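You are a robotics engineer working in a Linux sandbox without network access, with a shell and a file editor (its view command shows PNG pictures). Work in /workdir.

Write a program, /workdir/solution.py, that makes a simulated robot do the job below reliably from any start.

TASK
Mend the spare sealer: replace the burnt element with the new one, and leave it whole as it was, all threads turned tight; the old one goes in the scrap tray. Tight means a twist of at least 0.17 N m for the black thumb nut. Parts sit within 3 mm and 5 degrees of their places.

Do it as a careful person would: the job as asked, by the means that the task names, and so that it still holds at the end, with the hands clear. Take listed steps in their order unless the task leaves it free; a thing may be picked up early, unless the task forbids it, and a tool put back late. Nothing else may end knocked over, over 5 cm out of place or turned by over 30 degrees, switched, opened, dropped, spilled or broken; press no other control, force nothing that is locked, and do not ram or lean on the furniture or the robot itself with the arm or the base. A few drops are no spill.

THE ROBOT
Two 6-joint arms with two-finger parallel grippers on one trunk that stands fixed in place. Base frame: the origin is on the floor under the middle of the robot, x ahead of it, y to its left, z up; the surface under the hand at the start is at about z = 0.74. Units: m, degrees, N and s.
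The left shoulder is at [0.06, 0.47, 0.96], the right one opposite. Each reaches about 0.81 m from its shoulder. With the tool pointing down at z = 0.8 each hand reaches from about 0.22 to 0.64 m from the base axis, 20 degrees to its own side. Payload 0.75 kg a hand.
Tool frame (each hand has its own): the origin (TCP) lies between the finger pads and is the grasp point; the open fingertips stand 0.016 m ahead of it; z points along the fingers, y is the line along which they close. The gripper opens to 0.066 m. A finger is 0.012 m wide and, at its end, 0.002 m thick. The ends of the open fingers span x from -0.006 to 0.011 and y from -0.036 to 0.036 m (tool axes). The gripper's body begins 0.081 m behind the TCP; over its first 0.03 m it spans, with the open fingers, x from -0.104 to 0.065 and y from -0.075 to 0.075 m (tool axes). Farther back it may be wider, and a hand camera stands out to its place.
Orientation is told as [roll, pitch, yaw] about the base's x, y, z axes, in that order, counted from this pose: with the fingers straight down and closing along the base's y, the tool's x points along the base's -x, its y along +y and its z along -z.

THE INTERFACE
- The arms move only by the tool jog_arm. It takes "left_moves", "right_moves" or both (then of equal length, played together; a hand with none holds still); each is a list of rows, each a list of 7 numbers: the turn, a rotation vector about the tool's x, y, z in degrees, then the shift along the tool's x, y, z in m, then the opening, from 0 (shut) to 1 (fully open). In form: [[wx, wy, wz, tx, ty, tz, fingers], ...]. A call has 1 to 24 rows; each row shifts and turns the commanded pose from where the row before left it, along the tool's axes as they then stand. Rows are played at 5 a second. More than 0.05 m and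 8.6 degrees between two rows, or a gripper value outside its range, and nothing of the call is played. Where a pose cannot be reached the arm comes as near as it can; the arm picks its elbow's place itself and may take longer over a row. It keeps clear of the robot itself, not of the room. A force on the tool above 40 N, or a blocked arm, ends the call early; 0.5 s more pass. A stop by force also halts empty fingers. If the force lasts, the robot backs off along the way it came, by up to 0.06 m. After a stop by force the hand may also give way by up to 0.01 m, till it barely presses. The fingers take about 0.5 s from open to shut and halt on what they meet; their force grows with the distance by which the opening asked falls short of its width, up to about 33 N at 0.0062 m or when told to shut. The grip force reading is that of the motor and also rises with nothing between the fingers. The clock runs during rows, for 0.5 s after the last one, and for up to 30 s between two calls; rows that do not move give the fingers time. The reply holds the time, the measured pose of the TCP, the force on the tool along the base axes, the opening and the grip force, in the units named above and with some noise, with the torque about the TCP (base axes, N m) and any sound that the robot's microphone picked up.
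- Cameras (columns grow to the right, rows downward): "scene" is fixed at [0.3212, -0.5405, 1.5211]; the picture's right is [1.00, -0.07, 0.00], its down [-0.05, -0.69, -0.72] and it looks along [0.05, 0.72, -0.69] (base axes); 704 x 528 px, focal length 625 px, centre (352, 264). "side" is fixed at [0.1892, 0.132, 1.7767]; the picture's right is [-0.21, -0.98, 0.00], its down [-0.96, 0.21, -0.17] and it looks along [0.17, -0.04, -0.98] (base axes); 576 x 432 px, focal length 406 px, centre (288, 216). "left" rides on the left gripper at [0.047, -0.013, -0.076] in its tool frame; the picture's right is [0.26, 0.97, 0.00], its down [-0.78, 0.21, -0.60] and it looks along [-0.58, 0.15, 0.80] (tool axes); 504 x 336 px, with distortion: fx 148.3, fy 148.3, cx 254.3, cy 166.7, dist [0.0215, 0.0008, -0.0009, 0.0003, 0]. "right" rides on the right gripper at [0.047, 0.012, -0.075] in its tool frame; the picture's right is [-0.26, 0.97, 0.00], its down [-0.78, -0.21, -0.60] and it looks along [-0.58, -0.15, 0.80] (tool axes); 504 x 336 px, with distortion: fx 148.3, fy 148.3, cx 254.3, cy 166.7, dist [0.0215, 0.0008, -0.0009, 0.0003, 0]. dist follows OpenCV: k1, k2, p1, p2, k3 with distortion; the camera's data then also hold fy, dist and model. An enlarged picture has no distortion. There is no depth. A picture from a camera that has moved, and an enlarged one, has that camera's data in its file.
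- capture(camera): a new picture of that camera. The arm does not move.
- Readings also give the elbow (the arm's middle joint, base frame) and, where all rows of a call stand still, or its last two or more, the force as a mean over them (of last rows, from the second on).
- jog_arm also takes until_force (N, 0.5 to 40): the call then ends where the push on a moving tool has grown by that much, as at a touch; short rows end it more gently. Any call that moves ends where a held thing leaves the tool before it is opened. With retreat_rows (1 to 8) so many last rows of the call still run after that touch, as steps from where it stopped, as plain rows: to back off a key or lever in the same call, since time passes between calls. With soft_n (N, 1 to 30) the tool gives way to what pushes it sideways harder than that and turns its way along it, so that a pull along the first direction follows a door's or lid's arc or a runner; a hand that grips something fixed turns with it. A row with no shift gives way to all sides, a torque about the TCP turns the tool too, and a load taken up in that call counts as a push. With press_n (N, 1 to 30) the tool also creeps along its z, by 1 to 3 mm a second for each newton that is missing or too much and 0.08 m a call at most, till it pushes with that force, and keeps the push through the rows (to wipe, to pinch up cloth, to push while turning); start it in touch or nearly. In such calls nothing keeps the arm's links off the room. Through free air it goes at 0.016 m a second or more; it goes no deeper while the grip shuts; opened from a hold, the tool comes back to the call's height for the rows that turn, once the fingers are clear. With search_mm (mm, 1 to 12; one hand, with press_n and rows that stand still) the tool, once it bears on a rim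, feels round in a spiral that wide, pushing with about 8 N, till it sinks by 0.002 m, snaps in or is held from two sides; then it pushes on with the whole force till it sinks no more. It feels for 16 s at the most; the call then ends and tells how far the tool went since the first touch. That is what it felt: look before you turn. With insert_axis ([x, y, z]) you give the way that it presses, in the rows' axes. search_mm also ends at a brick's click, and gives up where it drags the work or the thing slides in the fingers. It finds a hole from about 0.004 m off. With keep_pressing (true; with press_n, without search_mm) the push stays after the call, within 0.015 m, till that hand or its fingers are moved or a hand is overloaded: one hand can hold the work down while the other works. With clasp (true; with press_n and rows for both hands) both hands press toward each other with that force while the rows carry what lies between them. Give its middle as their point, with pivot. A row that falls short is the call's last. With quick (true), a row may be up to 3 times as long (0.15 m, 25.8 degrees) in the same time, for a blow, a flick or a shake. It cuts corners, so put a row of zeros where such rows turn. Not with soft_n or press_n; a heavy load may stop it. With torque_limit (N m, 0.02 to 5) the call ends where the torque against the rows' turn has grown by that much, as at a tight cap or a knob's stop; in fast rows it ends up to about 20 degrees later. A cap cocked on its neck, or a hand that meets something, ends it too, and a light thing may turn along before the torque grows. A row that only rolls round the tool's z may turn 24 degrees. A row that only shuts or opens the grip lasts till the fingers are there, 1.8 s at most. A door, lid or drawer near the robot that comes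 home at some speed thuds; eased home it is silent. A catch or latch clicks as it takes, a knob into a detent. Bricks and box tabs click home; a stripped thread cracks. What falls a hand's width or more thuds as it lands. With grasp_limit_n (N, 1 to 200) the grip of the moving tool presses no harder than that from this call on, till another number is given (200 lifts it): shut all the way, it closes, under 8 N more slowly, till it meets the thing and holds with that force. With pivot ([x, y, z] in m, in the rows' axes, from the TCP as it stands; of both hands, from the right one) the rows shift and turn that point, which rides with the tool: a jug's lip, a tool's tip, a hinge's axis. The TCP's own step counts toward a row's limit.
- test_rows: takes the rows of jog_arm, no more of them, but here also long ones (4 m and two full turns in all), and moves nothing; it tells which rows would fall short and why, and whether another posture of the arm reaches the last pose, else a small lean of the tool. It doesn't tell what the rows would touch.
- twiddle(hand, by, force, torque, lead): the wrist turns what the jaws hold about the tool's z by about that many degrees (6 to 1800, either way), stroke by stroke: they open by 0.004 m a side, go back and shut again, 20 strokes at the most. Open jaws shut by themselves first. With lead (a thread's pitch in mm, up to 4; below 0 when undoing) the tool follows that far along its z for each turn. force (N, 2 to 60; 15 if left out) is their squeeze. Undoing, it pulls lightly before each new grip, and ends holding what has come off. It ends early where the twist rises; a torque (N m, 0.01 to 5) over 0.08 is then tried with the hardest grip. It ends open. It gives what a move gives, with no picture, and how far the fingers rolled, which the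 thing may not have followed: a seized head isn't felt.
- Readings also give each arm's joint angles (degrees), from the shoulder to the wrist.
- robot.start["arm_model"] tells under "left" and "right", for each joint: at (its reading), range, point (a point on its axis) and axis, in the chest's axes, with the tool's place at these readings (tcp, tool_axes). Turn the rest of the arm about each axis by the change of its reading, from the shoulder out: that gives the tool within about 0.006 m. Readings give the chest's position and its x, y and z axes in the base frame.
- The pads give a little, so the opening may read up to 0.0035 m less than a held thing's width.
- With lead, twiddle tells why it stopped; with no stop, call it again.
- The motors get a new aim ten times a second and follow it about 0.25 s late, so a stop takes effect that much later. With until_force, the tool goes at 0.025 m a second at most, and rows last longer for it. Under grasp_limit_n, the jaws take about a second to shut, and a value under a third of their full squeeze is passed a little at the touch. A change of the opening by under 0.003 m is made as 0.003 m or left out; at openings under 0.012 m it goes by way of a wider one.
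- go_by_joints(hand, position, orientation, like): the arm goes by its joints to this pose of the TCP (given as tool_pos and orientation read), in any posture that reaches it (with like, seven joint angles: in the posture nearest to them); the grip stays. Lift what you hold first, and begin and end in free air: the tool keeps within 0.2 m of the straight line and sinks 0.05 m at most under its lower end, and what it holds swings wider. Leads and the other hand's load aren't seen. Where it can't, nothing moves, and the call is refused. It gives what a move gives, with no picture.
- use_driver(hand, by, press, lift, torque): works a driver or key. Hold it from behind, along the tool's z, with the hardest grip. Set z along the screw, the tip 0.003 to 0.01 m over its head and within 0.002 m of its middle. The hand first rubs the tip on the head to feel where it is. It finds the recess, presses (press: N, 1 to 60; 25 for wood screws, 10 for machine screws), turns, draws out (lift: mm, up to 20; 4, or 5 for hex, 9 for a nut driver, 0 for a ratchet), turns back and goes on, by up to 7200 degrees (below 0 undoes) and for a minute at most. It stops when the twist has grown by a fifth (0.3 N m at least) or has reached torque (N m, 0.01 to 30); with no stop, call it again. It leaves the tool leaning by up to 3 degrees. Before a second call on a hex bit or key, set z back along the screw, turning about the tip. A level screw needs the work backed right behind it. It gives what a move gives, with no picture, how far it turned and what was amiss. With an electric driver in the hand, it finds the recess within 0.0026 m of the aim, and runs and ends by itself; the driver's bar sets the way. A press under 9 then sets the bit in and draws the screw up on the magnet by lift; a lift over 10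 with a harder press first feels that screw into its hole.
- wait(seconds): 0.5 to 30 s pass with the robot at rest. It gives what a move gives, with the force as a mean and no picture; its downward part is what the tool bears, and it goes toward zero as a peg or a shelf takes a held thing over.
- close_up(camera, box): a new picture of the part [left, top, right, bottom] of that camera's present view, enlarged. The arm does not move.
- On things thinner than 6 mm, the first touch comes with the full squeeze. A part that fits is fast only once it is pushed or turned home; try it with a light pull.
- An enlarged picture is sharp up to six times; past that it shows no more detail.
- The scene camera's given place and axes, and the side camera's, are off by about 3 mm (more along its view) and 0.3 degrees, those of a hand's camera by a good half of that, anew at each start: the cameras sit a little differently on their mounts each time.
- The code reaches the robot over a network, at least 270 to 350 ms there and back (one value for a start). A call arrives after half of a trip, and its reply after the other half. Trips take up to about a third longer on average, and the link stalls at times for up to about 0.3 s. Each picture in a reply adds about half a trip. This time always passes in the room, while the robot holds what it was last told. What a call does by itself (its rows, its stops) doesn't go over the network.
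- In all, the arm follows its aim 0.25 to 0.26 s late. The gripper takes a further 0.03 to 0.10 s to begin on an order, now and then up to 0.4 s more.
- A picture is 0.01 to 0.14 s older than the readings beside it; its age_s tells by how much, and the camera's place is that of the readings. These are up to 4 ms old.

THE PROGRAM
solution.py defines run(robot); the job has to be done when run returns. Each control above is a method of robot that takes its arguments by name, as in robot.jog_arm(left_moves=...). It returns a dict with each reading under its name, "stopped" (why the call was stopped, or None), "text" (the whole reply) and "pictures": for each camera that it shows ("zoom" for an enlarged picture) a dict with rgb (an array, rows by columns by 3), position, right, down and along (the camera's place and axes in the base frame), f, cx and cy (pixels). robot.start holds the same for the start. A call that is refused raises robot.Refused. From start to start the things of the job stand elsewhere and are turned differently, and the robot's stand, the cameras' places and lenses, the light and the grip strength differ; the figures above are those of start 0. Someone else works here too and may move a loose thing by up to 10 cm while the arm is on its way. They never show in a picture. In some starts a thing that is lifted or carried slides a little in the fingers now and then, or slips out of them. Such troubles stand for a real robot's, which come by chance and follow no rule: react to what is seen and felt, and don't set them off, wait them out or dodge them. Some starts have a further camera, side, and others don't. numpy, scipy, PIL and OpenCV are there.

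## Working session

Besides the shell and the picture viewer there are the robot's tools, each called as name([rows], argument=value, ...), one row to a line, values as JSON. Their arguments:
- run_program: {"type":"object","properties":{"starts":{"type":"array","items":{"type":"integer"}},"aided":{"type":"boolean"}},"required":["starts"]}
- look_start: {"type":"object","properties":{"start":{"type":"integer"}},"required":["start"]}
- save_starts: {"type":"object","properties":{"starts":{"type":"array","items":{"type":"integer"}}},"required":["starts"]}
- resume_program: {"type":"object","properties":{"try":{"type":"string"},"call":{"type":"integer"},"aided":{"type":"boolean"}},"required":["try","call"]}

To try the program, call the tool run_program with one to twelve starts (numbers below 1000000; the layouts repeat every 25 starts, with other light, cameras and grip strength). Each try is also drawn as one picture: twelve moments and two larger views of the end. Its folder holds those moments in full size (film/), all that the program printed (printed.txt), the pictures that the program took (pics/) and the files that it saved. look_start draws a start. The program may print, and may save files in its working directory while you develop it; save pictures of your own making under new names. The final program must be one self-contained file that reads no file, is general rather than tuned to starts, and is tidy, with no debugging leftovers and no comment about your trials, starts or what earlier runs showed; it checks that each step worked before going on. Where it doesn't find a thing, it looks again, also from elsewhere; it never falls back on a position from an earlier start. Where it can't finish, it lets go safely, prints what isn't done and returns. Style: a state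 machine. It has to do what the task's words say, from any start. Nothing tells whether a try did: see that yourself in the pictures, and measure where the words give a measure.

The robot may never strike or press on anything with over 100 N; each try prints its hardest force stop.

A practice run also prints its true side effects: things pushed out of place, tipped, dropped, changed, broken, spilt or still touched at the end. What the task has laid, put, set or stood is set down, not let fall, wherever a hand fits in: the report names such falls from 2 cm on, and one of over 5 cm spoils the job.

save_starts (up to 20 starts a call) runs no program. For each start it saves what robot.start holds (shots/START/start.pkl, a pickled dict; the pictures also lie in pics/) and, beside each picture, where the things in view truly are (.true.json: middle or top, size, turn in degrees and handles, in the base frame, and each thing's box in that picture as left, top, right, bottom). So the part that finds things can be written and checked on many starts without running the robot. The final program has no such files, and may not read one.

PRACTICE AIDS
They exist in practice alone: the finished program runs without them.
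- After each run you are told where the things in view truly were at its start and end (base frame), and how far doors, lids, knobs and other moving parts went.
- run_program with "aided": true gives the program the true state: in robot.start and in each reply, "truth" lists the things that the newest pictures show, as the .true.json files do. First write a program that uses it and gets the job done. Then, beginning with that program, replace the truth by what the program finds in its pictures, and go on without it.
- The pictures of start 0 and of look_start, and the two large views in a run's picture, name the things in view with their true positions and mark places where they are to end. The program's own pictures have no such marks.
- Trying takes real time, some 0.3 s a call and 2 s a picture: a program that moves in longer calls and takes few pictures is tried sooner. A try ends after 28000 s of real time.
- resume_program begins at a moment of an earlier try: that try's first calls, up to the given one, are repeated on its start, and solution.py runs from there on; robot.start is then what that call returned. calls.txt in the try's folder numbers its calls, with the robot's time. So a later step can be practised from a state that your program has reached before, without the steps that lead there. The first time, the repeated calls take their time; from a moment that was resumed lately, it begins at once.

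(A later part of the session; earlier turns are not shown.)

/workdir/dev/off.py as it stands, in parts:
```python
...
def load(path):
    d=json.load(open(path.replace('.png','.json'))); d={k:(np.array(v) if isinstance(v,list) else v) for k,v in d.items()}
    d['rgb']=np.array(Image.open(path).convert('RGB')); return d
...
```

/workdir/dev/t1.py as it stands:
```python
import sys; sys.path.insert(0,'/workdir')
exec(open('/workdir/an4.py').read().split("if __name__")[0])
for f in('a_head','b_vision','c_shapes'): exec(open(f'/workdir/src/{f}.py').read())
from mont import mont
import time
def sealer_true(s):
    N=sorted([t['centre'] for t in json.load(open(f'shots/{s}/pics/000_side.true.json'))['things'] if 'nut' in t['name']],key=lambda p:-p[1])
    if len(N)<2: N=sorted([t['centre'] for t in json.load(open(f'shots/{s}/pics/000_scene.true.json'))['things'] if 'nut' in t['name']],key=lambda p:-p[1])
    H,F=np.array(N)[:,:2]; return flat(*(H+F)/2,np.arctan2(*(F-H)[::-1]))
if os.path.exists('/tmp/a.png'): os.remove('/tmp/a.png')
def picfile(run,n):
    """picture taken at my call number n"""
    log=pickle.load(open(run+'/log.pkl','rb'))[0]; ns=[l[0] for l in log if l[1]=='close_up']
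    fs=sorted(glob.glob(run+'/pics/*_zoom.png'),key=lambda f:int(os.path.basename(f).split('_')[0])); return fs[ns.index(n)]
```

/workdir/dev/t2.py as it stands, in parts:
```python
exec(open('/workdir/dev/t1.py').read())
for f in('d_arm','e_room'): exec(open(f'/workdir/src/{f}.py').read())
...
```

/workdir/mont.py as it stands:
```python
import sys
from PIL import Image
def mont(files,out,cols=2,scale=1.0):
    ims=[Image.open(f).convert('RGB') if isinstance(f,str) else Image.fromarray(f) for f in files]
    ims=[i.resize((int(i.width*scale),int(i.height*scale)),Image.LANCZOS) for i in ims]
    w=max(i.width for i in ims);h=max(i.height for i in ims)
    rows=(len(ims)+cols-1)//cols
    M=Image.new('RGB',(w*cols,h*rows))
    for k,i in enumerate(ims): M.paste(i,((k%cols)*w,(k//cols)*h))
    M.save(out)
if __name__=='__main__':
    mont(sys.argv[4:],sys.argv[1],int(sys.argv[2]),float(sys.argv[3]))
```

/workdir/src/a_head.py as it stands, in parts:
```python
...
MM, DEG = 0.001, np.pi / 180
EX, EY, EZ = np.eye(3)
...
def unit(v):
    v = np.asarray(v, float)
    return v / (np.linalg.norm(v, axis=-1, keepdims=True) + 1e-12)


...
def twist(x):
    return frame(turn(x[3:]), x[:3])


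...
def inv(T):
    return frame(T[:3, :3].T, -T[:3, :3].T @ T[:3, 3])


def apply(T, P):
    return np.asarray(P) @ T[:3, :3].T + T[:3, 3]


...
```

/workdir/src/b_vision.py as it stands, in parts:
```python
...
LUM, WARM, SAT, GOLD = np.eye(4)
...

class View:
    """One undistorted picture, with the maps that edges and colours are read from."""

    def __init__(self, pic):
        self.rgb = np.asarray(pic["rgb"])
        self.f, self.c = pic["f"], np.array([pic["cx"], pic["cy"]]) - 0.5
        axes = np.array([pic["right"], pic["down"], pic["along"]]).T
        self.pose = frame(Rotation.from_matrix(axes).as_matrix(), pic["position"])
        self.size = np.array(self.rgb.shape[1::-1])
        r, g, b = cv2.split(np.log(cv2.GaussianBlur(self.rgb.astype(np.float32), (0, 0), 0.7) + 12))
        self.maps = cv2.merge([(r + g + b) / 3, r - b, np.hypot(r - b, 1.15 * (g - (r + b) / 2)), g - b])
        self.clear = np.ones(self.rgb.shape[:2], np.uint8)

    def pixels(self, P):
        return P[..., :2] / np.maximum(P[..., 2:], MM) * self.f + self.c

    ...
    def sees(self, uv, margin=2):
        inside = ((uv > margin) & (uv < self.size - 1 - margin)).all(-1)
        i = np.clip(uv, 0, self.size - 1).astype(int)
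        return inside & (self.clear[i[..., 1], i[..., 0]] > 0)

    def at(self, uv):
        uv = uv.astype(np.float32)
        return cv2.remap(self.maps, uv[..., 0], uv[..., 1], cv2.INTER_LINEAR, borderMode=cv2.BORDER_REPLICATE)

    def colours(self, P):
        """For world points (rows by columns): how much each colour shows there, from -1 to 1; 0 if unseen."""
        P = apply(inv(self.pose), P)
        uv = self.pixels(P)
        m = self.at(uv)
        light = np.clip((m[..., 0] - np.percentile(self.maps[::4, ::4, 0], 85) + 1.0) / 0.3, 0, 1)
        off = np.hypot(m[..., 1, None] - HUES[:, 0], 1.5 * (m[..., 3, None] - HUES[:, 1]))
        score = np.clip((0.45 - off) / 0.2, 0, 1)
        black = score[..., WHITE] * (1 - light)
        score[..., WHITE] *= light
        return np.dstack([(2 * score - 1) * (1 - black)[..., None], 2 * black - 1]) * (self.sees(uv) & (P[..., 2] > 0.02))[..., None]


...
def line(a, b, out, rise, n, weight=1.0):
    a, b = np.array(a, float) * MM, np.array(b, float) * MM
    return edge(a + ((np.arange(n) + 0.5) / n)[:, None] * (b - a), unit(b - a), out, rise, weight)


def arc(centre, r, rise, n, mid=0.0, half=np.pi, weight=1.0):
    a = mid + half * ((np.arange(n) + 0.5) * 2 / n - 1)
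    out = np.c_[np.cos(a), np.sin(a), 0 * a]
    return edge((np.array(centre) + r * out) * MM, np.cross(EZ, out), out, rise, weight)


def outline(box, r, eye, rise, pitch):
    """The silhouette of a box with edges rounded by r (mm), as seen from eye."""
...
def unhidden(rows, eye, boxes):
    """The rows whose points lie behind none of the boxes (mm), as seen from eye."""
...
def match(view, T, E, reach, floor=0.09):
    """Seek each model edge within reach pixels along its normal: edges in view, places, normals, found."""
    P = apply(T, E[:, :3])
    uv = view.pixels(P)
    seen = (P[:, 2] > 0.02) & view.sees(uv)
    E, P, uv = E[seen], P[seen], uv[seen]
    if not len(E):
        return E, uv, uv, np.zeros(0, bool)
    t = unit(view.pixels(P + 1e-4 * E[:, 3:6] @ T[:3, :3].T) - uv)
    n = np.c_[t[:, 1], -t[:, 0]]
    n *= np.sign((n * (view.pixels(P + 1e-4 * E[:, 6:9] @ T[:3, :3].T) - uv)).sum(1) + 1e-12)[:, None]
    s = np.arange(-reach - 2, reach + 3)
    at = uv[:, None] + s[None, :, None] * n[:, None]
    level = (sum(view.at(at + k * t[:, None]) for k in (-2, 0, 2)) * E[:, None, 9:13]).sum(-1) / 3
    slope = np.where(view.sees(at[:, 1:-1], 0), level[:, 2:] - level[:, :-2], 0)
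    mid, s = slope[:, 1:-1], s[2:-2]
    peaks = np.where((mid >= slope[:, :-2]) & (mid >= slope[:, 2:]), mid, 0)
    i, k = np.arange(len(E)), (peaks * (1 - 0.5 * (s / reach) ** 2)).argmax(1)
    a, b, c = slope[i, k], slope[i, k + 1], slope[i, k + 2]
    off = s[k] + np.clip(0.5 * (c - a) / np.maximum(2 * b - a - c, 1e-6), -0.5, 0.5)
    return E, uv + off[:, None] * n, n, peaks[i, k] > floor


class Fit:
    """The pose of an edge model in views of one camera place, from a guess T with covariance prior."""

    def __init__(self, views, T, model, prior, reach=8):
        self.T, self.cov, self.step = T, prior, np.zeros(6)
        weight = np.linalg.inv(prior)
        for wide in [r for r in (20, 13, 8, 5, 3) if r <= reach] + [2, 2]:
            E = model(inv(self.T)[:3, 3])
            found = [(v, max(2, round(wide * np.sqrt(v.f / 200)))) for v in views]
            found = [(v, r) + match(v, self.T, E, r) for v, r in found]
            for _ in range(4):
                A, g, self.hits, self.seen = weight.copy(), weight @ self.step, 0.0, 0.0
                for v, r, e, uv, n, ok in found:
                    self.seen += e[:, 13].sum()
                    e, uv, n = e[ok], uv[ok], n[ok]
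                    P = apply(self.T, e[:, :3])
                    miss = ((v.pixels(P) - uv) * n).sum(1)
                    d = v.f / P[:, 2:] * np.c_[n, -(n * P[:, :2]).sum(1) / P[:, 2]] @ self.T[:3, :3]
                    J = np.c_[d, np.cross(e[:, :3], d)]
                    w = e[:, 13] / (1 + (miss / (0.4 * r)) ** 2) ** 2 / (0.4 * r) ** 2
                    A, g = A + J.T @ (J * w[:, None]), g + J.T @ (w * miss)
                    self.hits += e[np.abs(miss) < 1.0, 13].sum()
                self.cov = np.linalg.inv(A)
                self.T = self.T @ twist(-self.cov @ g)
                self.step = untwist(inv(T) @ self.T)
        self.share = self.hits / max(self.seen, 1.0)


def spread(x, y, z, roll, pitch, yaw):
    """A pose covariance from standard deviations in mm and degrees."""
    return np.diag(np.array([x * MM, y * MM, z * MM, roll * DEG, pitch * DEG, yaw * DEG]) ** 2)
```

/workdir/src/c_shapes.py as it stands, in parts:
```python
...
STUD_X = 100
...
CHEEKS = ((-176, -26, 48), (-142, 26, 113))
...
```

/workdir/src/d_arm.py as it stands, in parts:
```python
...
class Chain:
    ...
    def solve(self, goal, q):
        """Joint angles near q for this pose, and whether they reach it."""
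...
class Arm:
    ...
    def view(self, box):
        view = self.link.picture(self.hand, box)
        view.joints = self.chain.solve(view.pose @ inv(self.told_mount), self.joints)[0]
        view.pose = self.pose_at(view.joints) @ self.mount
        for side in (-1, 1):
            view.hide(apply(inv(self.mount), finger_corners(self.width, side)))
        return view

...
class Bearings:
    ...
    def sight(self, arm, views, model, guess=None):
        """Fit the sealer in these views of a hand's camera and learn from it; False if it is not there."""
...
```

```bash
cd /workdir && tail -4 runs/014_start0/dbg.txt;  tail -2 runs/014_start4/dbg.txt
```

```text
    self.told_mount = inv(self.chain.tool) @ View(link.state["pictures"][hand]).pose
                                                  ~~~~~~~~~~~~~~~~~~~~~~^^^^^^
KeyError: 'right'

KeyError: 'right'
```

```bash
cd /workdir && sed -i 's/View(link.state\["pictures"\]\[hand\])/View(link.robot.start["pictures"][hand])/' src/d_arm.py && cat src/[a-e]_*.py dev/debug.py dev/e12.py > solution.py
```

```text
(no output)
```

run_program(starts=[0,4], aided=true)

```text
start 0: the program ran to its end; ended at 45 s after 26 calls; force stops 0; side effects: none; picture: runs/015_start0/film.png
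truly, at the start (base frame, m): spare sealer middle [0.456, 0.127, 0.796], turned -93.0 degrees; new element middle [0.263, 0.07, 0.758], turned -90.0 degrees; jaw cover middle [0.454, 0.102, 0.802], turned -93.0 degrees; black thumb nut middle [0.461, 0.202, 0.814], turned -93.0 degrees; black thumb nut middle [0.448, 0.002, 0.814], turned -93.0 degrees; scrap tray top [0.568, 0.077, 0.744], turned -90.0 degrees; spare sealer arm middle [0.468, 0.327, 0.985], turned to 115.0 degrees (shut 0.0, open 115.0); strip rest middle [0.307, 0.07, 0.748], turned -90.0 degrees; folded red t-shirt middle [0.448, -0.2, 0.771], turned -88.0 degrees; folded grey t-shirt middle [0.445, -0.196, 0.75], turned -91.0 degrees; scrap tray middle [0.568, 0.077, 0.753], turned -90.0 degrees; sealer leaflet middle [0.755, 0.056, 0.873], turned -82.0 degrees; yellow t-shirt middle [0.37, -0.44, 0.77], its own corners (two of the hem, then the upper outer ends) [[0.292, -0.42, 0.742], [0.359, -0.468, 0.744], [0.359, -0.526, 0.741], [0.314, -0.351, 0.741]], the middle of its top edge [0.469, -0.464, 0.749], 17% lying open
truly, at the end (base frame, m): spare sealer middle [0.456, 0.127, 0.796], turned -93.0 degrees; new element middle [0.263, 0.07, 0.758], turned -90.0 degrees; jaw cover middle [0.454, 0.102, 0.802], turned -93.0 degrees; black thumb nut middle [0.461, 0.202, 0.814], turned -93.0 degrees; black thumb nut middle [0.448, 0.002, 0.814], turned -93.0 degrees; burnt element middle [0.454, 0.102, 0.802], turned -93.0 degrees; scrap tray top [0.568, 0.077, 0.744], turned -90.0 degrees; strip rest middle [0.307, 0.07, 0.748], turned -90.0 degrees; scrap tray middle [0.568, 0.077, 0.753], turned -90.0 degrees; folded red t-shirt middle [0.448, -0.2, 0.771], turned -88.0 degrees; folded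 grey t-shirt middle [0.445, -0.196, 0.75], turned -91.0 degrees; yellow t-shirt middle [0.37, -0.44, 0.77], its own corners (two of the hem, then the upper outer ends) [[0.292, -0.42, 0.742], [0.359, -0.468, 0.744], [0.359, -0.526, 0.741], [0.314, -0.351, 0.741]], the middle of its top edge [0.469, -0.464, 0.749], 17% lying open; sealer leaflet middle [0.755, 0.056, 0.873], turned -82.0 degrees; spare sealer arm middle [0.468, 0.327, 0.985], turned to 115.0 degrees (shut 0.0, open 115.0)
truly, parts that move: spare sealer arm turns from 0 (shut) to 115 (open) degrees: 115 at the start, 115 to 115 on the way, 115 at the end

start 4: the program ran to its end; ended at 776 s after 410 calls; force stops 0; side effects: none; picture: runs/015_start4/film.png
truly, at the start (base frame, m): spare sealer middle [0.476, -0.075, 0.796], turned -80.0 degrees; new element middle [0.297, -0.095, 0.758], turned -89.0 degrees; jaw cover middle [0.48, -0.1, 0.802], turned -80.0 degrees; black thumb nut middle [0.463, -0.002, 0.814], turned -80.0 degrees; black thumb nut middle [0.497, -0.199, 0.814], turned -80.0 degrees; scrap tray top [0.593, -0.093, 0.744], turned -87.0 degrees; spare sealer arm middle [0.441, 0.122, 0.985], turned to 115.0 degrees (shut 0.0, open 115.0); strip rest middle [0.341, -0.095, 0.748], turned -89.0 degrees; folded red t-shirt middle [0.486, -0.375, 0.771], turned -86.0 degrees; folded grey t-shirt middle [0.483, -0.372, 0.75], turned -88.0 degrees; scrap tray middle [0.593, -0.093, 0.753], turned -87.0 degrees
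truly, at the end (base frame, m): spare sealer middle [0.472, -0.077, 0.796], turned -82.0 degrees; new element middle [0.297, -0.095, 0.758], turned -89.0 degrees; jaw cover middle [0.388, -0.093, 0.761], turned -89.0 degrees; black thumb nut middle [0.344, -0.064, 0.752], turned -48.0 degrees; black thumb nut middle [0.344, -0.118, 0.752], turned -129.0 degrees; burnt element middle [0.475, -0.101, 0.802], turned -82.0 degrees; scrap tray top [0.593, -0.093, 0.744], turned -87.0 degrees; spare sealer arm middle [0.444, 0.122, 0.985], turned to 115.0 degrees (shut 0.0, open 115.0); folded red t-shirt middle [0.486, -0.375, 0.771], turned -86.0 degrees; folded grey t-shirt middle [0.483, -0.372, 0.75], turned -88.0 degrees; strip rest middle [0.341, -0.095, 0.748], turned -89.0 degrees; yellow t-shirt middle [0.419, -0.618, 0.77], its own corners (two of the hem, then the upper outer ends) [[0.341, -0.601, 0.742], [0.41, -0.647, 0.744], [0.412, -0.704, 0.741], [0.36, -0.532, 0.741]], the middle of its top edge [0.519, -0.638, 0.749], 17% lying open
truly, parts that move: spare sealer arm turns from 0 (shut) to 115 (open) degrees: 115 at the start, 115 to 115 on the way, 115 at the end
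```

```bash
cd /workdir && tail -12 runs/015_start0/dbg.txt | cut -c1-200; echo; sed 's/ dq .*//; s/ q \[.*//' runs/015_start4/dbg.txt | grep -v "move\|sight" | cut -c1-190 | sed 's/  */ /g' | awk 'NR<22||NR%3==0||NR>46'; grep "move" runs/015_start4/dbg.txt | sed 's/ q \[.*//;s/  */ /g' | head -16; grep -c "sight.*False" runs/015_start4/dbg.txt
```

```text
[26] sight left True 0.80 143 corr [-3.19  0.12  0.28] [-0.06 -0.23  0.31] dq [-1.49  0.06  0.21  0.24 -0.56 -2.02] loc [-0.73  0.44  0.05  0.04 -0.04 -0.1 ] S [466.33 107.61 -93.37]
[26] Traceback (most recent call last):
  File "solution.py", line 856, in run
    room.travel(arm, at(yaws[-1], 22)); B.sight(arm, arm.look((point(), 3)), whole)
    ~~~~~~~~~~~^^^^^^^^^^^^^^^^^^^^^^^
  File "solution.py", line 734, in travel
    arm.follow(self.route(arm, goal, max(opening, arm.width)), opening)
               ~~~~~~~~~~^^^^^^^^^^^^^^^^^^^^^^^^^^^^^^^^^^^^
  File "solution.py", line 718, in route
    raise Trouble(f"the {arm.hand} hand cannot reach there")
<run_path>.Trouble: the left hand cannot reach there


[6] 0.6649185279747108 [ 0.48 -0.1 ] -78.0
[13] mount True [-1.1 -0.06 -1.4 -0. 0. 0. ]
[14] guess 0.6265392999579437 [-3.08 4.74 0. 0. 0. -2. ]
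[22] mount True [ 1.7 1.16 -2.71 0. -0. -0. ]
[23] guess 0.8530708112214741 [-1.32 -7.89 0. 0. 0. 0. ]
[24] plan 1 right 0.0 [-239.29 -57.29]
[40] stroke 0 0.51 gripped [ 0.19 0.1 -0.4 ] 24.0 after [-0.8 -0.17 -0.56] rise 0.3 nut before ([0.497, -0.199, 0.814], -80.0, 0)
[48] stroke 1 1.01 gripped [-0.39 -0.51 0.1 ] 24.0 after [-1.91 -0.16 -0.81] rise 0.5 nut before ([0.497, -0.199, 0.814], 101.0, 0)
[57] stroke 2 1.52 gripped [-0.79 -0.62 -0.01] 24.0 after [-0.85 -0.13 0.1 ] rise 0.3 nut before ([0.496, -0.199, 0.814], -78.0, 0)
[66] stroke 3 2.02 gripped [ 0. 0.2 -0. ] 24.0 after [-0.91 0.06 0.79] rise 0.1 nut before ([0.496, -0.199, 0.815], 103.0, 0)
[74] stroke 4 2.53 gripped [ 0. -0.19 0.11] 24.0 after [-1.52 -0.1 -0.21] rise 0.3 nut before ([0.496, -0.199, 0.815], -75.0, 0)
[82] stroke 5 3.03 gripped [-0.49 -0.51 -0.1 ] 24.0 after [-1.02 -0.5 -0.26] rise 0.3 nut before ([0.495, -0.199, 0.816], 107.0, 0)
[90] stroke 6 3.54 gripped [-0.3 -0.11 -0.01] 23.599999999999998 after [-1.33 -0.93 0.26] rise 0.5 nut before ([0.494, -0.199, 0.816], -70.0, 0)
[99] stroke 7 4.04 gripped [-0.29 -0.62 0.09] 23.599999999999998 after [ 0.22 -1.16 0.5 ] rise 0.2 nut before ([0.493, -0.199, 0.816], 112.0, 0)
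[107] stroke 8 4.55 gripped [-0. -0.1 0. ] 23.2 after [-0.4 -0.92 0.41] rise 0.7 nut before ([0.493, -0.199, 0.817], -65.0, 0)
[115] stroke 9 5.06 gripped [ 0.1 0. -0. ] 23.2 after [-2.33 -1. -0.66] rise 0.5 nut before ([0.493, -0.199, 0.817], 118.0, 0)
[124] stroke 10 5.56 gripped [-0.5 -0.21 -0.01] 22.8 after [-0.19 -1.34 0.83] rise 0.6 nut before ([0.491, -0.2, 0.818], -59.0, 0)
[132] stroke 11 6.07 gripped [ 0.19 -0.08 0.13] 23.2 after [-1.99 -1.15 3.49] rise 4.2 nut before ([0.49, -0.2, 0.818], 123.0, 0)
[135] lifted ([0.49, -0.199, 0.838], -56.0, 1)
[135] spot yaw 0
[141] down [[0.461, -0.002, 0.814], [0.344, -0.119, 0.752]]
[160] stroke 0 0.21 gripped [-0.4 0.49 -0.01] 24.0 after [-0.21 0.17 -1.63] rise -0.3 nut before ([0.461, -0.002, 0.814], -82.0, 0)
[181] stroke 3 0.86 gripped [ 0.1 -0.19 0.01] 23.2 after [-0.25 0.67 0.69] rise -0.7 nut before ([0.461, -0.002, 0.814], 151.0, 0)
[200] stroke 6 1.50 gripped [-0.61 0.91 0.71] 24.0 after [-0.11 -0.18 0.07] rise -0.8 nut before ([0.461, -0.002, 0.815], 21.0, 0)
[222] stroke 9 2.14 gripped [-0.79 0.88 -0.11] 22.8 after [ 0.18 -0.57 -0.84] rise -0.6 nut before ([0.461, -0.002, 0.815], -105.0, 0)
[242] stroke 12 2.78 gripped [ 0.1 -0. 0.1] 23.599999999999998 after [0.16 0.97 0.61] rise -0.4 nut before ([0.461, -0.002, 0.816], 127.0, 0)
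[263] stroke 15 3.42 gripped [-0.4 0.6 0.2] 23.2 after [ 0.65 -0.04 0.39] rise -0.4 nut before ([0.461, -0.002, 0.816], -1.0, 0)
[286] stroke 18 4.06 gripped [ 0.5 -0.6 -0.3] 23.2 after [ 0.45 -0.06 -0.51] rise -0.3 nut before ([0.461, -0.002, 0.817], -130.0, 0)
[304] stroke 21 4.71 gripped [-0.4 0.3 0.1] 23.599999999999998 after [0.05 0.53 0.15] rise -0.6 nut before ([0.461, -0.002, 0.817], 100.0, 0)
[316] stroke 23 5.13 gripped [-0.69 0.79 0.19] 22.8 after [ 0.46 -0.71 -0.52] rise -0.1 nut before ([0.461, -0.002, 0.817], -104.0, 0)
[322] stroke 24 5.35 gripped [-0.4 0.9 0.5] 23.2 after [-0.13 0.73 0.28] rise -0.2 nut before ([0.461, -0.002, 0.818], -26.0, 0)
[329] stroke 25 5.56 gripped [-1.13 0.83 -0.58] 23.599999999999998 after [0.37 0.23 0.37] rise -0.2 nut before ([0.461, -0.002, 0.818], 50.0, 0)
[336] stroke 26 5.77 gripped [ 0.3 -0.18 -0.09] 23.599999999999998 after [0.25 0.16 0.67] rise -0.0 nut before ([0.461, -0.002, 0.818], 126.0, 0)
[346] stroke 27 5.99 gripped [ 0.32 -0.29 0.21] 24.0 after [ 0.82 -0.49 -1.04] rise 0.0 nut before ([0.461, -0.002, 0.818], -158.0, 0)
[352] stroke 28 6.20 gripped [ 0.1 -0.08 0.21] 24.0 after [0.91 0.68 5.28] rise 5.3 nut before ([0.461, -0.002, 0.818], -81.0, 0)
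[355] lifted ([0.462, -0.003, 0.837], -3.0, 1)
[355] spot yaw 20
[361] down [[0.343, -0.064, 0.753], [0.344, -0.119, 0.752]]
[365] put [[0.344, -0.064, 0.752], [0.344, -0.119, 0.752], [0.341, -0.095, 0.748]]
[366] NUTS OFF
[366] cover plan right 45 False 0.0
[380] cover width 19.2
[384] [{'name': 'jaw cover', 'centre': [0.474, -0.102, 0.826], 'size': [0.218, 0.02, 0.009], 'yaw': -82.0, 'tilt': 3, 'foot_top_z': [0.816, 0.837]}]
[390] [{'name': 'jaw cover', 'centre': [0.388, -0.093, 0.76], 'size': [0.218, 0.02, 0.009], 'yaw': -89.0, 'tilt': 0, 'foot_top_z': [0.756, 0.765]}]
[394] [{'name': 'jaw cover', 'centre': [0.388, -0.093, 0.761], 'size': [0.218, 0.02, 0.009], 'yaw': -89.0, 'tilt': 0, 'foot_top_z': [0.756, 0.765]}] [{'name': 'strip rest', 'centre': [0.341,
[394] COVER OFF
[3] move left 11 miss [-1.14 -1.54 1.6 ] [-0.1 -0.3 0.2]
[4] move right 7 miss [-0.18 -0.47 -1.3 ] [ 0.1 -0.1 0.2]
[7] move left 23 miss [-0.08 1.87 -2.31] [0.14 0.38 0.29]
[15] move left 22 miss [-0.59 -0.15 -0.89] [ 0.22 0.01 -0.24]
[16] move right 11 miss [-0.04 -0.31 0.38] [-0.14 0.18 -0.06]
[24] move right 11 miss [ 0.42 1.77 -1.43] [0.09 0.22 0.13]
[25] move right 19 miss [ 0.52 -0.25 1.23] [-0.12 -0.18 -0.05]
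[27] move right 2 miss [-0.62 -1.44 1.78] [ 0.13 -0.03 0.05]
[31] move right 30 miss [-0.38 1.43 0.07] [ 0.14 -0.21 -0.15]
[34] move right 1 miss [0.14 0.13 1.28] [-0.16 -0.02 0.05]
[35] move right 4 miss [-0.52 -0.03 -0.44] [-0.13 -0. 0.04]
[40] move right 29 miss [-0.8 -0.17 -0.56] [-0.02 -0.02 -0.09]
[41] move right 1 miss [-1.01 0.14 -0.57] [ 0.06 0.03 -0.09]
[43] move right 30 miss [ 0.54 0.08 -0.88] [ 0.16 -0.09 0.12]
[48] move right 29 miss [-1.97 -0.22 -0.81] [-0.29 0.25 -0.53]
[49] move right 1 miss [-2.08 -0.01 -0.81] [-0.21 0.3 -0.53]
0
```

```bash
cd /workdir && grep -n "sight" runs/015_start4/dbg.txt | tail -14 | cut -c1-60; cat > /tmp/r.py <<'E'
exec(open('dev/t1.py').read())
run='runs/015_start4'; log=pickle.load(open(run+'/log.pkl','rb'))[0]; ns=[l[0] for l in log if l[1]=='close_up' and l[0]>366]; print(ns)
def g(n): return (255*(cv2.imread(picfile(run,n))[...,::-1]/255.)**.75).astype(np.uint8)
mont([g(n) for n in (382,383,384,394,400,401)],'/tmp/a.png',2,1.0)
E
python3 /tmp/r.py
```

```text
248:[326] sight right True 0.73 110 corr [0.13 0.1  0.12] [-
254:[333] sight right True 0.76 118 corr [0.1  0.05 0.09] [-
260:[340] sight right True 0.89 104 corr [-0.04  0.08  0.05]
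269:[350] sight right True 0.90 102 corr [ 0.14 -0.15 -0.01]
276:[358] sight right True 0.86 122 corr [-0.41  0.06 -0.92]
286:[370] sight right True 0.92 89 corr [-0.58  0.66 -2.18] 
288:[374] sight right True 0.92 81 corr [0.04 0.09 0.51] [-0
291:[379] sight right True 0.92 73 corr [-0.18  0.07  1.2 ] 
294:[384] sight right True 0.93 62 corr [ 0.   -0.21 -0.1 ] 
299:[388] sight right True 1.00 88 corr [1.11 0.21 0.52] [ 0
306:[398] sight right True 0.93 112 corr [-0.95 -0.27 -2.02]
308:[402] sight right True 0.91 105 corr [0.04 0.05 0.48] [ 
310:[405] sight right True 1.00 65 corr [-0.6   0.87 -0.51] 
312:[408] sight right True 0.98 92 corr [0.29 0.1  1.07] [0.
[368, 369, 370, 372, 373, 374, 377, 378, 379, 382, 383, 384, 388, 390, 393, 394, 396, 397, 398, 400, 401, 402, 404, 405, 407, 408]
```

View /tmp/a.png

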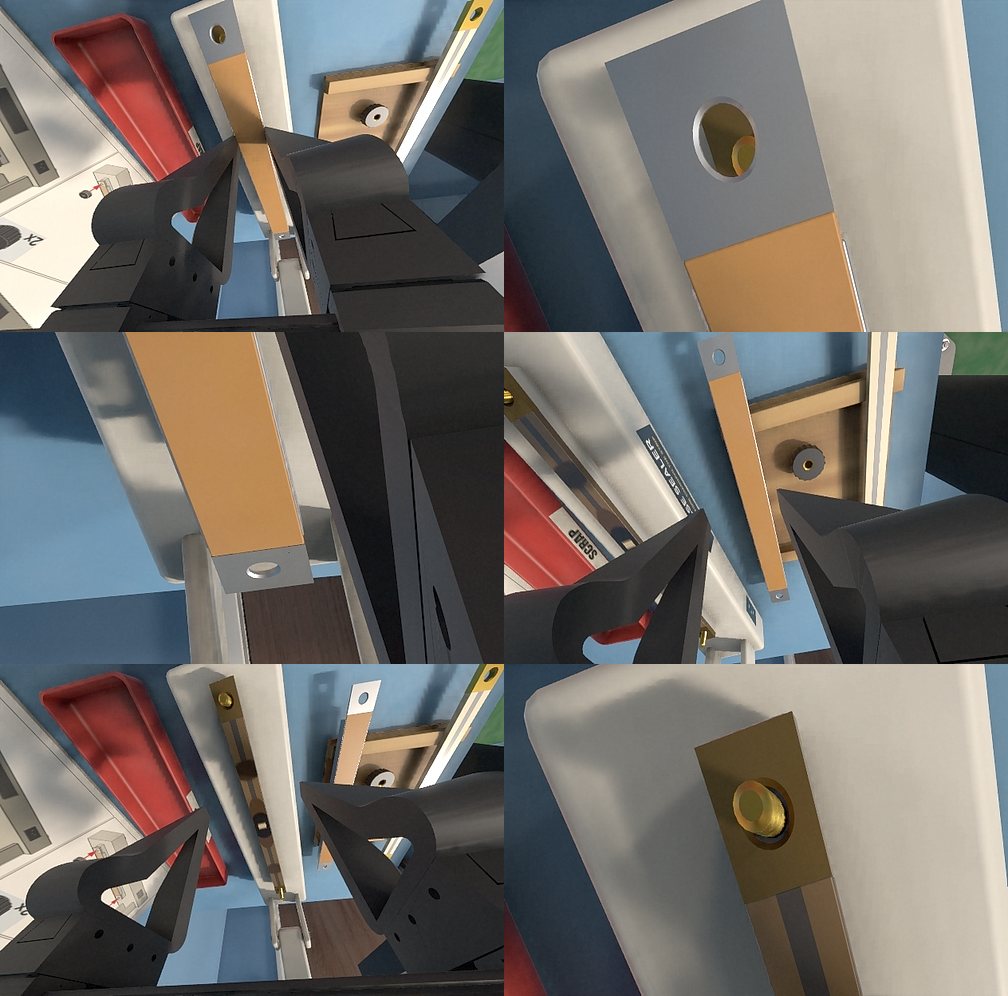

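```bash
cd /workdir && cat > /tmp/r.py <<'E'
exec(open('dev/t1.py').read())
run='runs/015_start4'
def g(n): return (255*(cv2.imread(picfile(run,n))[...,::-1]/255.)**.75).astype(np.uint8)
mont([g(n) for n in (402,405,407,408)],'/tmp/a.png',2,1.0)
E
python3 /tmp/r.py; tail -5 runs/015_start4/dbg.txt | cut -c1-200
```

```text
[405] sight right True 1.00 65 corr [-0.6   0.87 -0.51] [0.25 0.02 0.05] dq [ 0.71  0.17  0.14 -1.91 -1.19 -0.05] loc [-0.76  0.21  1.93  0.02  0.06  0.04] S [ 476.72 -102.19  -81.81]
[406]   move right 4 miss [-0.01 -0.96  0.06] [ 0.1   0.09 -0.29] q [31. 27. 98. -3. 37. 12.]
[408] sight right True 0.98 92 corr [0.29 0.1  1.07] [0.04 0.03 0.02] dq [ 0.72  0.22  0.04 -1.9  -1.15 -0.02] loc [-0.75 -0.01  0.8   0.01  0.01  0.04] S [ 476.66 -102.09  -81.86]
[409]   move right 12 miss [ 0.65 -0.5   0.1 ] [ 0.   -0.09  0.11] q [ 29. -26. 126.   2.  80.  30.]
[410]   move left 1 miss [ 0.85 -0.07  0.5 ] [-0.03 -0.12  0.11] q [ 30. -26. 127.   0.  80.  28.]
```

View /tmp/a.png

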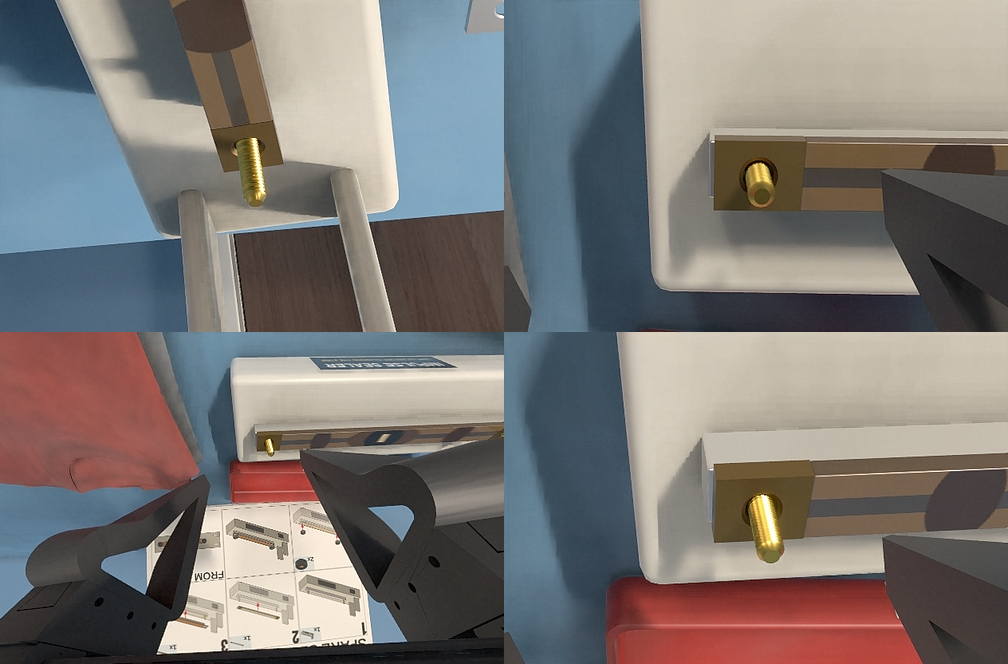

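```bash
cd /workdir && cat >> dev/t1.py <<'E'

def viewat(run,n):
    f=picfile(run,n); return View(load(f))
def fitof(run,n,name=None):
    F=[f for f in pickle.load(open(run+'/log.pkl','rb'))[1] if min(f['n'])<=n and (name is None or f['name']==name)]; return F[-1]
def draw(v,T,lines,crop=None,k=2,gamma=.75):
    im=cv2.resize((255*(v.rgb/255.)**gamma).astype(np.uint8),None,fx=k,fy=k,interpolation=cv2.INTER_CUBIC)
    for P,col in lines:
        u=(v.pixels(apply(T,np.array(P,float)*MM))+.5)*k-.5
        cv2.polylines(im,[(u*16).round().astype(np.int32)],False,col,1,cv2.LINE_AA,4)
    return im if crop is None else im[crop[1]*k:crop[3]*k,crop[0]*k:crop[2]*k]
def rect(x0,x1,y,z): return [(x0,-y,z),(x1,-y,z),(x1,y,z),(x0,y,z),(x0,-y,z)]
def ring(x,z,a,b=None): return [(x+a*np.cos(t),(b or a)*np.sin(t),z) for t in np.linspace(0,2*np.pi,40)]
def backproject(v,T,uv,axis,value):
    o=inv(T)[:3,3]; d=inv(T)[:3,:3]@np.r_[(np.array(uv)-v.c)/v.f,1]; return ((o+d*(value*MM-o[axis])/d[axis])/MM).round(2)
def triang(obs):
    A=np.zeros((3,3)); b=np.zeros(3)
    for v,T,uv in obs:
        o=inv(T)[:3,3]; d=unit(inv(T)[:3,:3]@np.r_[(np.array(uv)-v.c)/v.f,1]); M=np.eye(3)-np.outer(d,d); A+=M; b+=M@o
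    return (np.linalg.solve(A,b)/MM).round(2)
E
cat > /tmp/r.py <<'E'
exec(open('dev/t1.py').read())
run='runs/015_start4'; ims=[]
for n,crop in((401,(150,20,400,260)),(402,(130,40,380,280)),(405,(170,50,420,290)),(408,(160,40,410,280))):
    v=viewat(run,n); T=fitof(run,n)['T']; L=[(rect(-109,109,7,65),(0,255,0)),(rect(-109,109,7,60),(255,0,0)),(rect(-110,110,6,47.5),(0,0,255))]
    for s in(-100,100): L+=[(ring(s,78,1.6),(255,0,255)),(ring(s,65,4,3.5),(0,255,255))]
    ims.append(draw(v,T,L,crop))
mont(ims,'/tmp/a.png',2,1.0)
E
python3 /tmp/r.py
```

```text
(no output)
```

View /tmp/a.png

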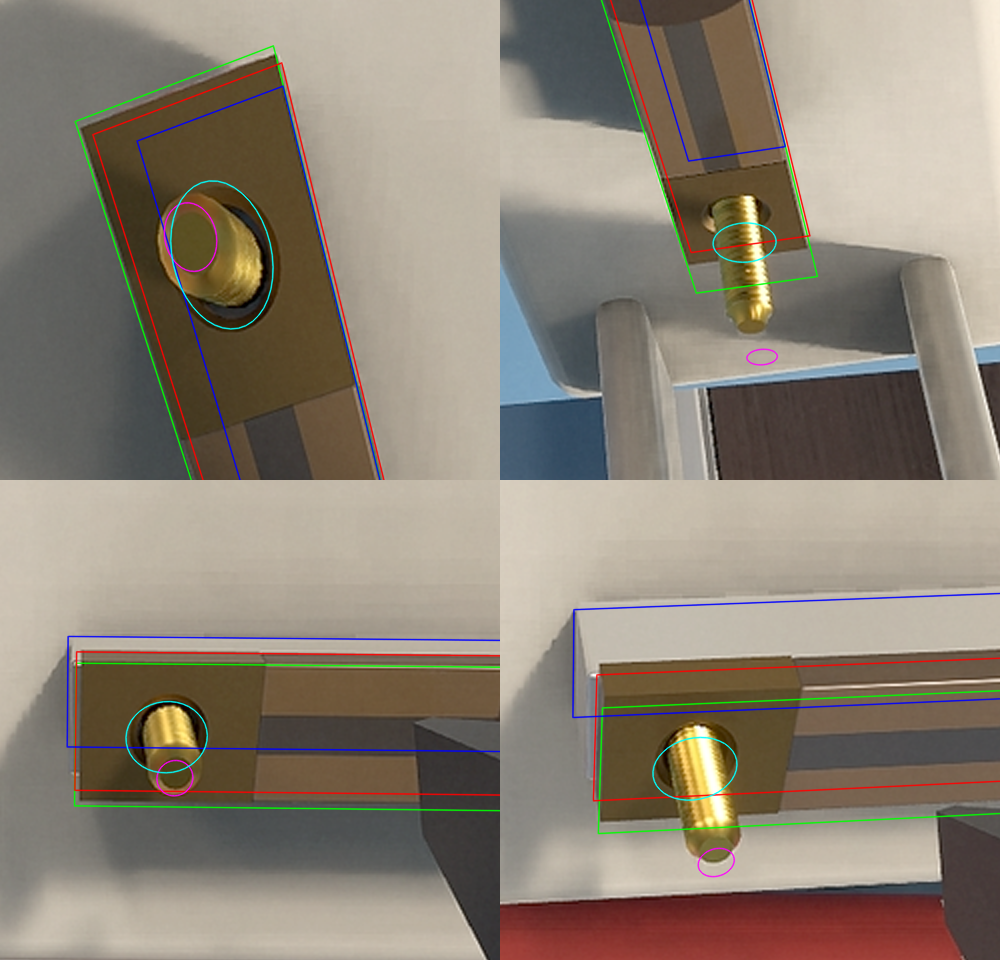

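```bash
cd /workdir && python3 - <<'E'
p='/workdir/src/b_vision.py'; s=open(p).read()
s=s.replace('''        r, g, b = cv2.split(np.log(cv2.GaussianBlur(self.rgb.astype(np.float32), (0, 0), 0.7) + 12))
''','''        self.smooth = cv2.GaussianBlur(self.rgb.astype(np.float32), (0, 0), 0.7)
        r, g, b = cv2.split(np.log(self.smooth + 12))
''')
s=s.replace('''    def at(self, uv):
        uv = uv.astype(np.float32)
        return cv2.remap(self.maps, uv[..., 0], uv[..., 1], cv2.INTER_LINEAR, borderMode=cv2.BORDER_REPLICATE)

''','')
s=s.replace("        m = self.at(uv)\n","        m = sample(self.maps, uv)\n")
s=s.replace('''class View:''','''def sample(image, uv):
    uv = uv.astype(np.float32)
    return cv2.remap(image, uv[..., 0], uv[..., 1], cv2.INTER_LINEAR, borderMode=cv2.BORDER_REPLICATE)


class View:''')
a=s.index("    s = np.arange(-reach - 2"); b=s.index("class Fit:")
s=s[:a]+'''    s, i = np.arange(-reach - 2, reach + 3), np.arange(len(E))

    def profile(image, centre, s):
        at = centre[:, None] + s[None, :, None] * n[:, None]
        level = sum(sample(image, at + k * t[:, None]) for k in (-2, 0, 2)) / 3
        return (level[:, 2:] - level[:, :-2]) * view.sees(at[:, 1:-1], 0)[..., None]

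    slope = (profile(view.maps, uv, s) * E[:, None, 9:13]).sum(-1)
    mid, s = slope[:, 1:-1], s[2:-2]
    peaks = np.where((mid >= slope[:, :-2]) & (mid >= slope[:, 2:]), mid, 0)
    k = (peaks * (1 - 0.5 * (s / reach) ** 2)).argmax(1)
    uv, found = uv + s[k, None] * n, peaks[i, k] > floor
    change = profile(view.smooth, uv, np.arange(-3, 4))
    slope = (change * change[:, 2:3]).sum(-1)
    k = slope[:, 1:-1].argmax(1)
    a, b, c = slope[i, k], slope[i, k + 1], slope[i, k + 2]
    off = k - 1 + np.clip(0.5 * (c - a) / np.maximum(2 * b - a - c, 1e-6), -0.5, 0.5)
    return E, uv + off[:, None] * n, n, found


'''+s[b:]
open(p,'w').write(s)
E
cat > dev/ba.py <<'E'
exec(open('/workdir/dev/t1.py').read())
np.set_printoptions(precision=2,suppress=True,linewidth=200)
def records(run,pred):
    log,fits=pickle.load(open(run+'/log.pkl','rb'))[:2]; ns=[l[0] for l in log if l[1]=='close_up']
    fs=sorted(glob.glob(run+'/pics/*_zoom.png'),key=lambda f:int(os.path.basename(f).split('_')[0])); out=[]
    for f in fits:
        if pred(f):
            V=[View(load(fs[ns.index(n)])) for n in f['n']]
            for v,c in zip(V,f['clear']): v.clear=cv2.imdecode(c,0)
            out.append(dict(V=V,T=f['T'].copy(),run=run,n=f['n'][0]))
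    return out
def adjust(R,model,D,free,rounds=4,extra=True,sd=1.0,verbose=True):
    """model(D,eye)->(E,mask,tags)"""
    X=np.zeros(4)
    for it in range(rounds):
        m=len(free)+4; A=np.diag(np.r_[np.full(len(free),1/sd**2),[1e-2 if extra else 1e9]*4]); g=np.zeros(m); stats={}; keep=[]
        for r in R:
            T=r['T']; eye=inv(T)[:3,3]; E,mask,tags=model(D,eye)
            dP=np.stack([(model({**D,k:D[k]+.01},eye)[0][:,:3]-E[:,:3])/.01 for k in free],-1)
            E=np.c_[E,np.arange(len(E))][mask]; JJ=[];KK=[];rr=[];ww=[]
            for v in r['V']:
                e,uv,n,ok=match(v,T,E,2 if v.f<200 else 3); e,uv,n=e[ok],uv[ok],n[ok]
                if not len(e): continue
                idx=e[:,-1].astype(int); P=apply(T,e[:,:3]); px=v.pixels(P)
                lum=sample(v.maps,uv[:,None]+np.array([-2,2])[None,:,None]*n[:,None])[...,0]; con=np.tanh(lum[:,1]-lum[:,0])
                Kx=np.c_[con,((px-v.c)*n).sum(1)*.01,n*v.f/148]
                miss=((px-uv)*n).sum(1)+Kx@X
                d=v.f/P[:,2:]*np.c_[n,-(n*P[:,:2]).sum(1)/P[:,2]]@T[:3,:3]
                JJ.append(np.c_[d,np.cross(e[:,:3],d)]); KK.append(np.c_[np.einsum('ij,ijk->ik',d,dP[idx]),Kx]); rr.append(miss)
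                s=.5 if v.f<200 else .8; ww.append(e[:,13]/(1+(miss/s)**2)**2/s**2)
                for t in set(tags[idx]): stats.setdefault((t,v.f>200),[]).extend(miss[tags[idx]==t])
            J,K,miss,w=map(np.concatenate,(JJ,KK,rr,ww))
            H=np.linalg.inv(J.T@(J*w[:,None])+np.linalg.inv(spread(3,3,3,1,1,1))); B=J.T@(K*w[:,None]); gj=J.T@(w*miss)
            A+=K.T@(K*w[:,None])-B.T@H@B; g+=K.T@(w*miss)-B.T@H@gj; keep.append((H,B,gj))
        step=-np.linalg.solve(A,g)*(it>0)
        for k,s in zip(free,step): D[k]+=s
        X+=step[len(free):]
        for r,(H,B,gj) in zip(R,keep): r['T']=r['T']@twist(-H@(gj+B@step))
    if verbose:
        sdv=np.sqrt(np.diag(np.linalg.inv(A)))
        print(' '.join(f'{k}={D[k]:.2f}({s:.2f})' for k,s in zip(free,sdv)),'| bias,f%,cx,cy',X)
        print(' '.join(f'{k[0]}{"Z" if k[1] else ""}:{len(v)} {np.median(v):+.2f} {1.48*np.median(np.abs(v-np.median(v))):.2f};' for k,v in sorted(stats.items())))
def tagged(parts,eye,boxes):
    E=np.vstack([p[1] for p in parts]); tags=np.concatenate([[p[0]]*len(p[1]) for p in parts])
    hid=np.concatenate([[len(p)>2]*len(p[1]) for p in parts])
    mask=~hid; mask[unhidden(np.c_[E,np.arange(len(E))],eye,boxes)[:,-1].astype(int)]=True
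    return E,mask,tags
E
cat > /tmp/r.py <<'E'
exec(open('dev/ba.py').read())
R=[r for s in(0,1,5) for r in records(f'runs/013_start{s}',lambda f:f['name']=='whole' and f['share']>.5)][::2]; print(len(R))
def model(D,eye):
    box=((D['x0'],-D['hw'],D['z0']),(D['x1'],D['hw'],D['z1'])); P=[]
    O=outline(box,D['r'],eye,SAT,5.03)
    top=O[:,2]>.04; low=O[:,2]<.012; lon=np.abs(O[:,3])>.5
    P+=[('topL',O[top&lon],1),('lowL',O[low&lon],1),('topE',O[top&~lon],1),('lowE',O[low&~lon],1),('vert',O[~top&~low],1)]
    y=-D['hw']
    if eye[1]<-.046:
        for k in 'ab':
            x0,x1,z0,z1=[D[k+c] for c in('x0','x1','z0','z1')]
            P+=[('lab',np.vstack([line((x0, y, z0), (x1, y, z0), -EZ, LUM, 8), line((x0, y, z1), (x1, y, z1), EZ, LUM, 8),line((x0, y, z0), (x0, y, z1), -EX, LUM, 5), line((x1, y, z0), (x1, y, z1), EX, LUM, 5)]),1)]
    for s in(-100,100):
        e=eye-(s*MM,0,0); away=np.arctan2(-e[1],-e[0]); half=np.pi-np.arccos(min(1.,11.4*MM/np.hypot(*e[:2])))
        P+=[('ring',arc((s,0,81),D['ring'],-GOLD,16)),('rim',arc((s,0,D['rimz']),D['rim'],LUM,16,away,half,.5))]
    C=np.vstack([line((-84,s*D['cy'],D['cz']),(84,s*D['cy'],D['cz']),s*EY,-WARM,24) for s in(-1,1)]); P+=[('cov',C,1)]
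    nuts=[((s*STUD_X-12,-12,67),(s*STUD_X+12,12,83)) for s in(-1,1)]
    return tagged(P,eye,[CHEEKS,((-300,-18,100),(-140,18,360)),((-110,-9,48),(110,9,65))]+nuts)
D=dict(x0=-175,x1=125,hw=36.3,z0=4.5,z1=47.5,r=4.5,ring=3.96,rim=11.35,rimz=81,cy=9.3,cz=66.5,ax0=-35,ax1=65,az0=12.5,az1=38.4,bx0=-145,bx1=-115,bz0=14.4,bz1=36.2)
adjust(R,model,D,list(D),rounds=6,extra=False)
adjust(R,model,D,list(D),rounds=4,extra=True)
E
time python3 /tmp/r.py
```

```text
98Traceback (most recent call last):
  File "/tmp/r.py", line 20, in <module>
    adjust(R,model,D,list(D),rounds=6,extra=False)
    ~~~~~~^^^^^^^^^^^^^^^^^^^^^^^^^^^^^^^^^^^^^^^^
  File "<string>", line 18, in adjust
  File "/tmp/r.py", line 18, in model
    return tagged(P,eye,[CHEEKS,((-300,-18,100),(-140,18,360)),((-110,-9,48),(110,9,65))]+nuts)
  File "<string>", line 46, in tagged
TypeError: ufunc 'invert' not supported for the input types, and the inputs could not be safely coerced to any supported types according to the casting rule ''safe''

real	0m10.183s
user	0m6.315s
sys	0m3.102s
```

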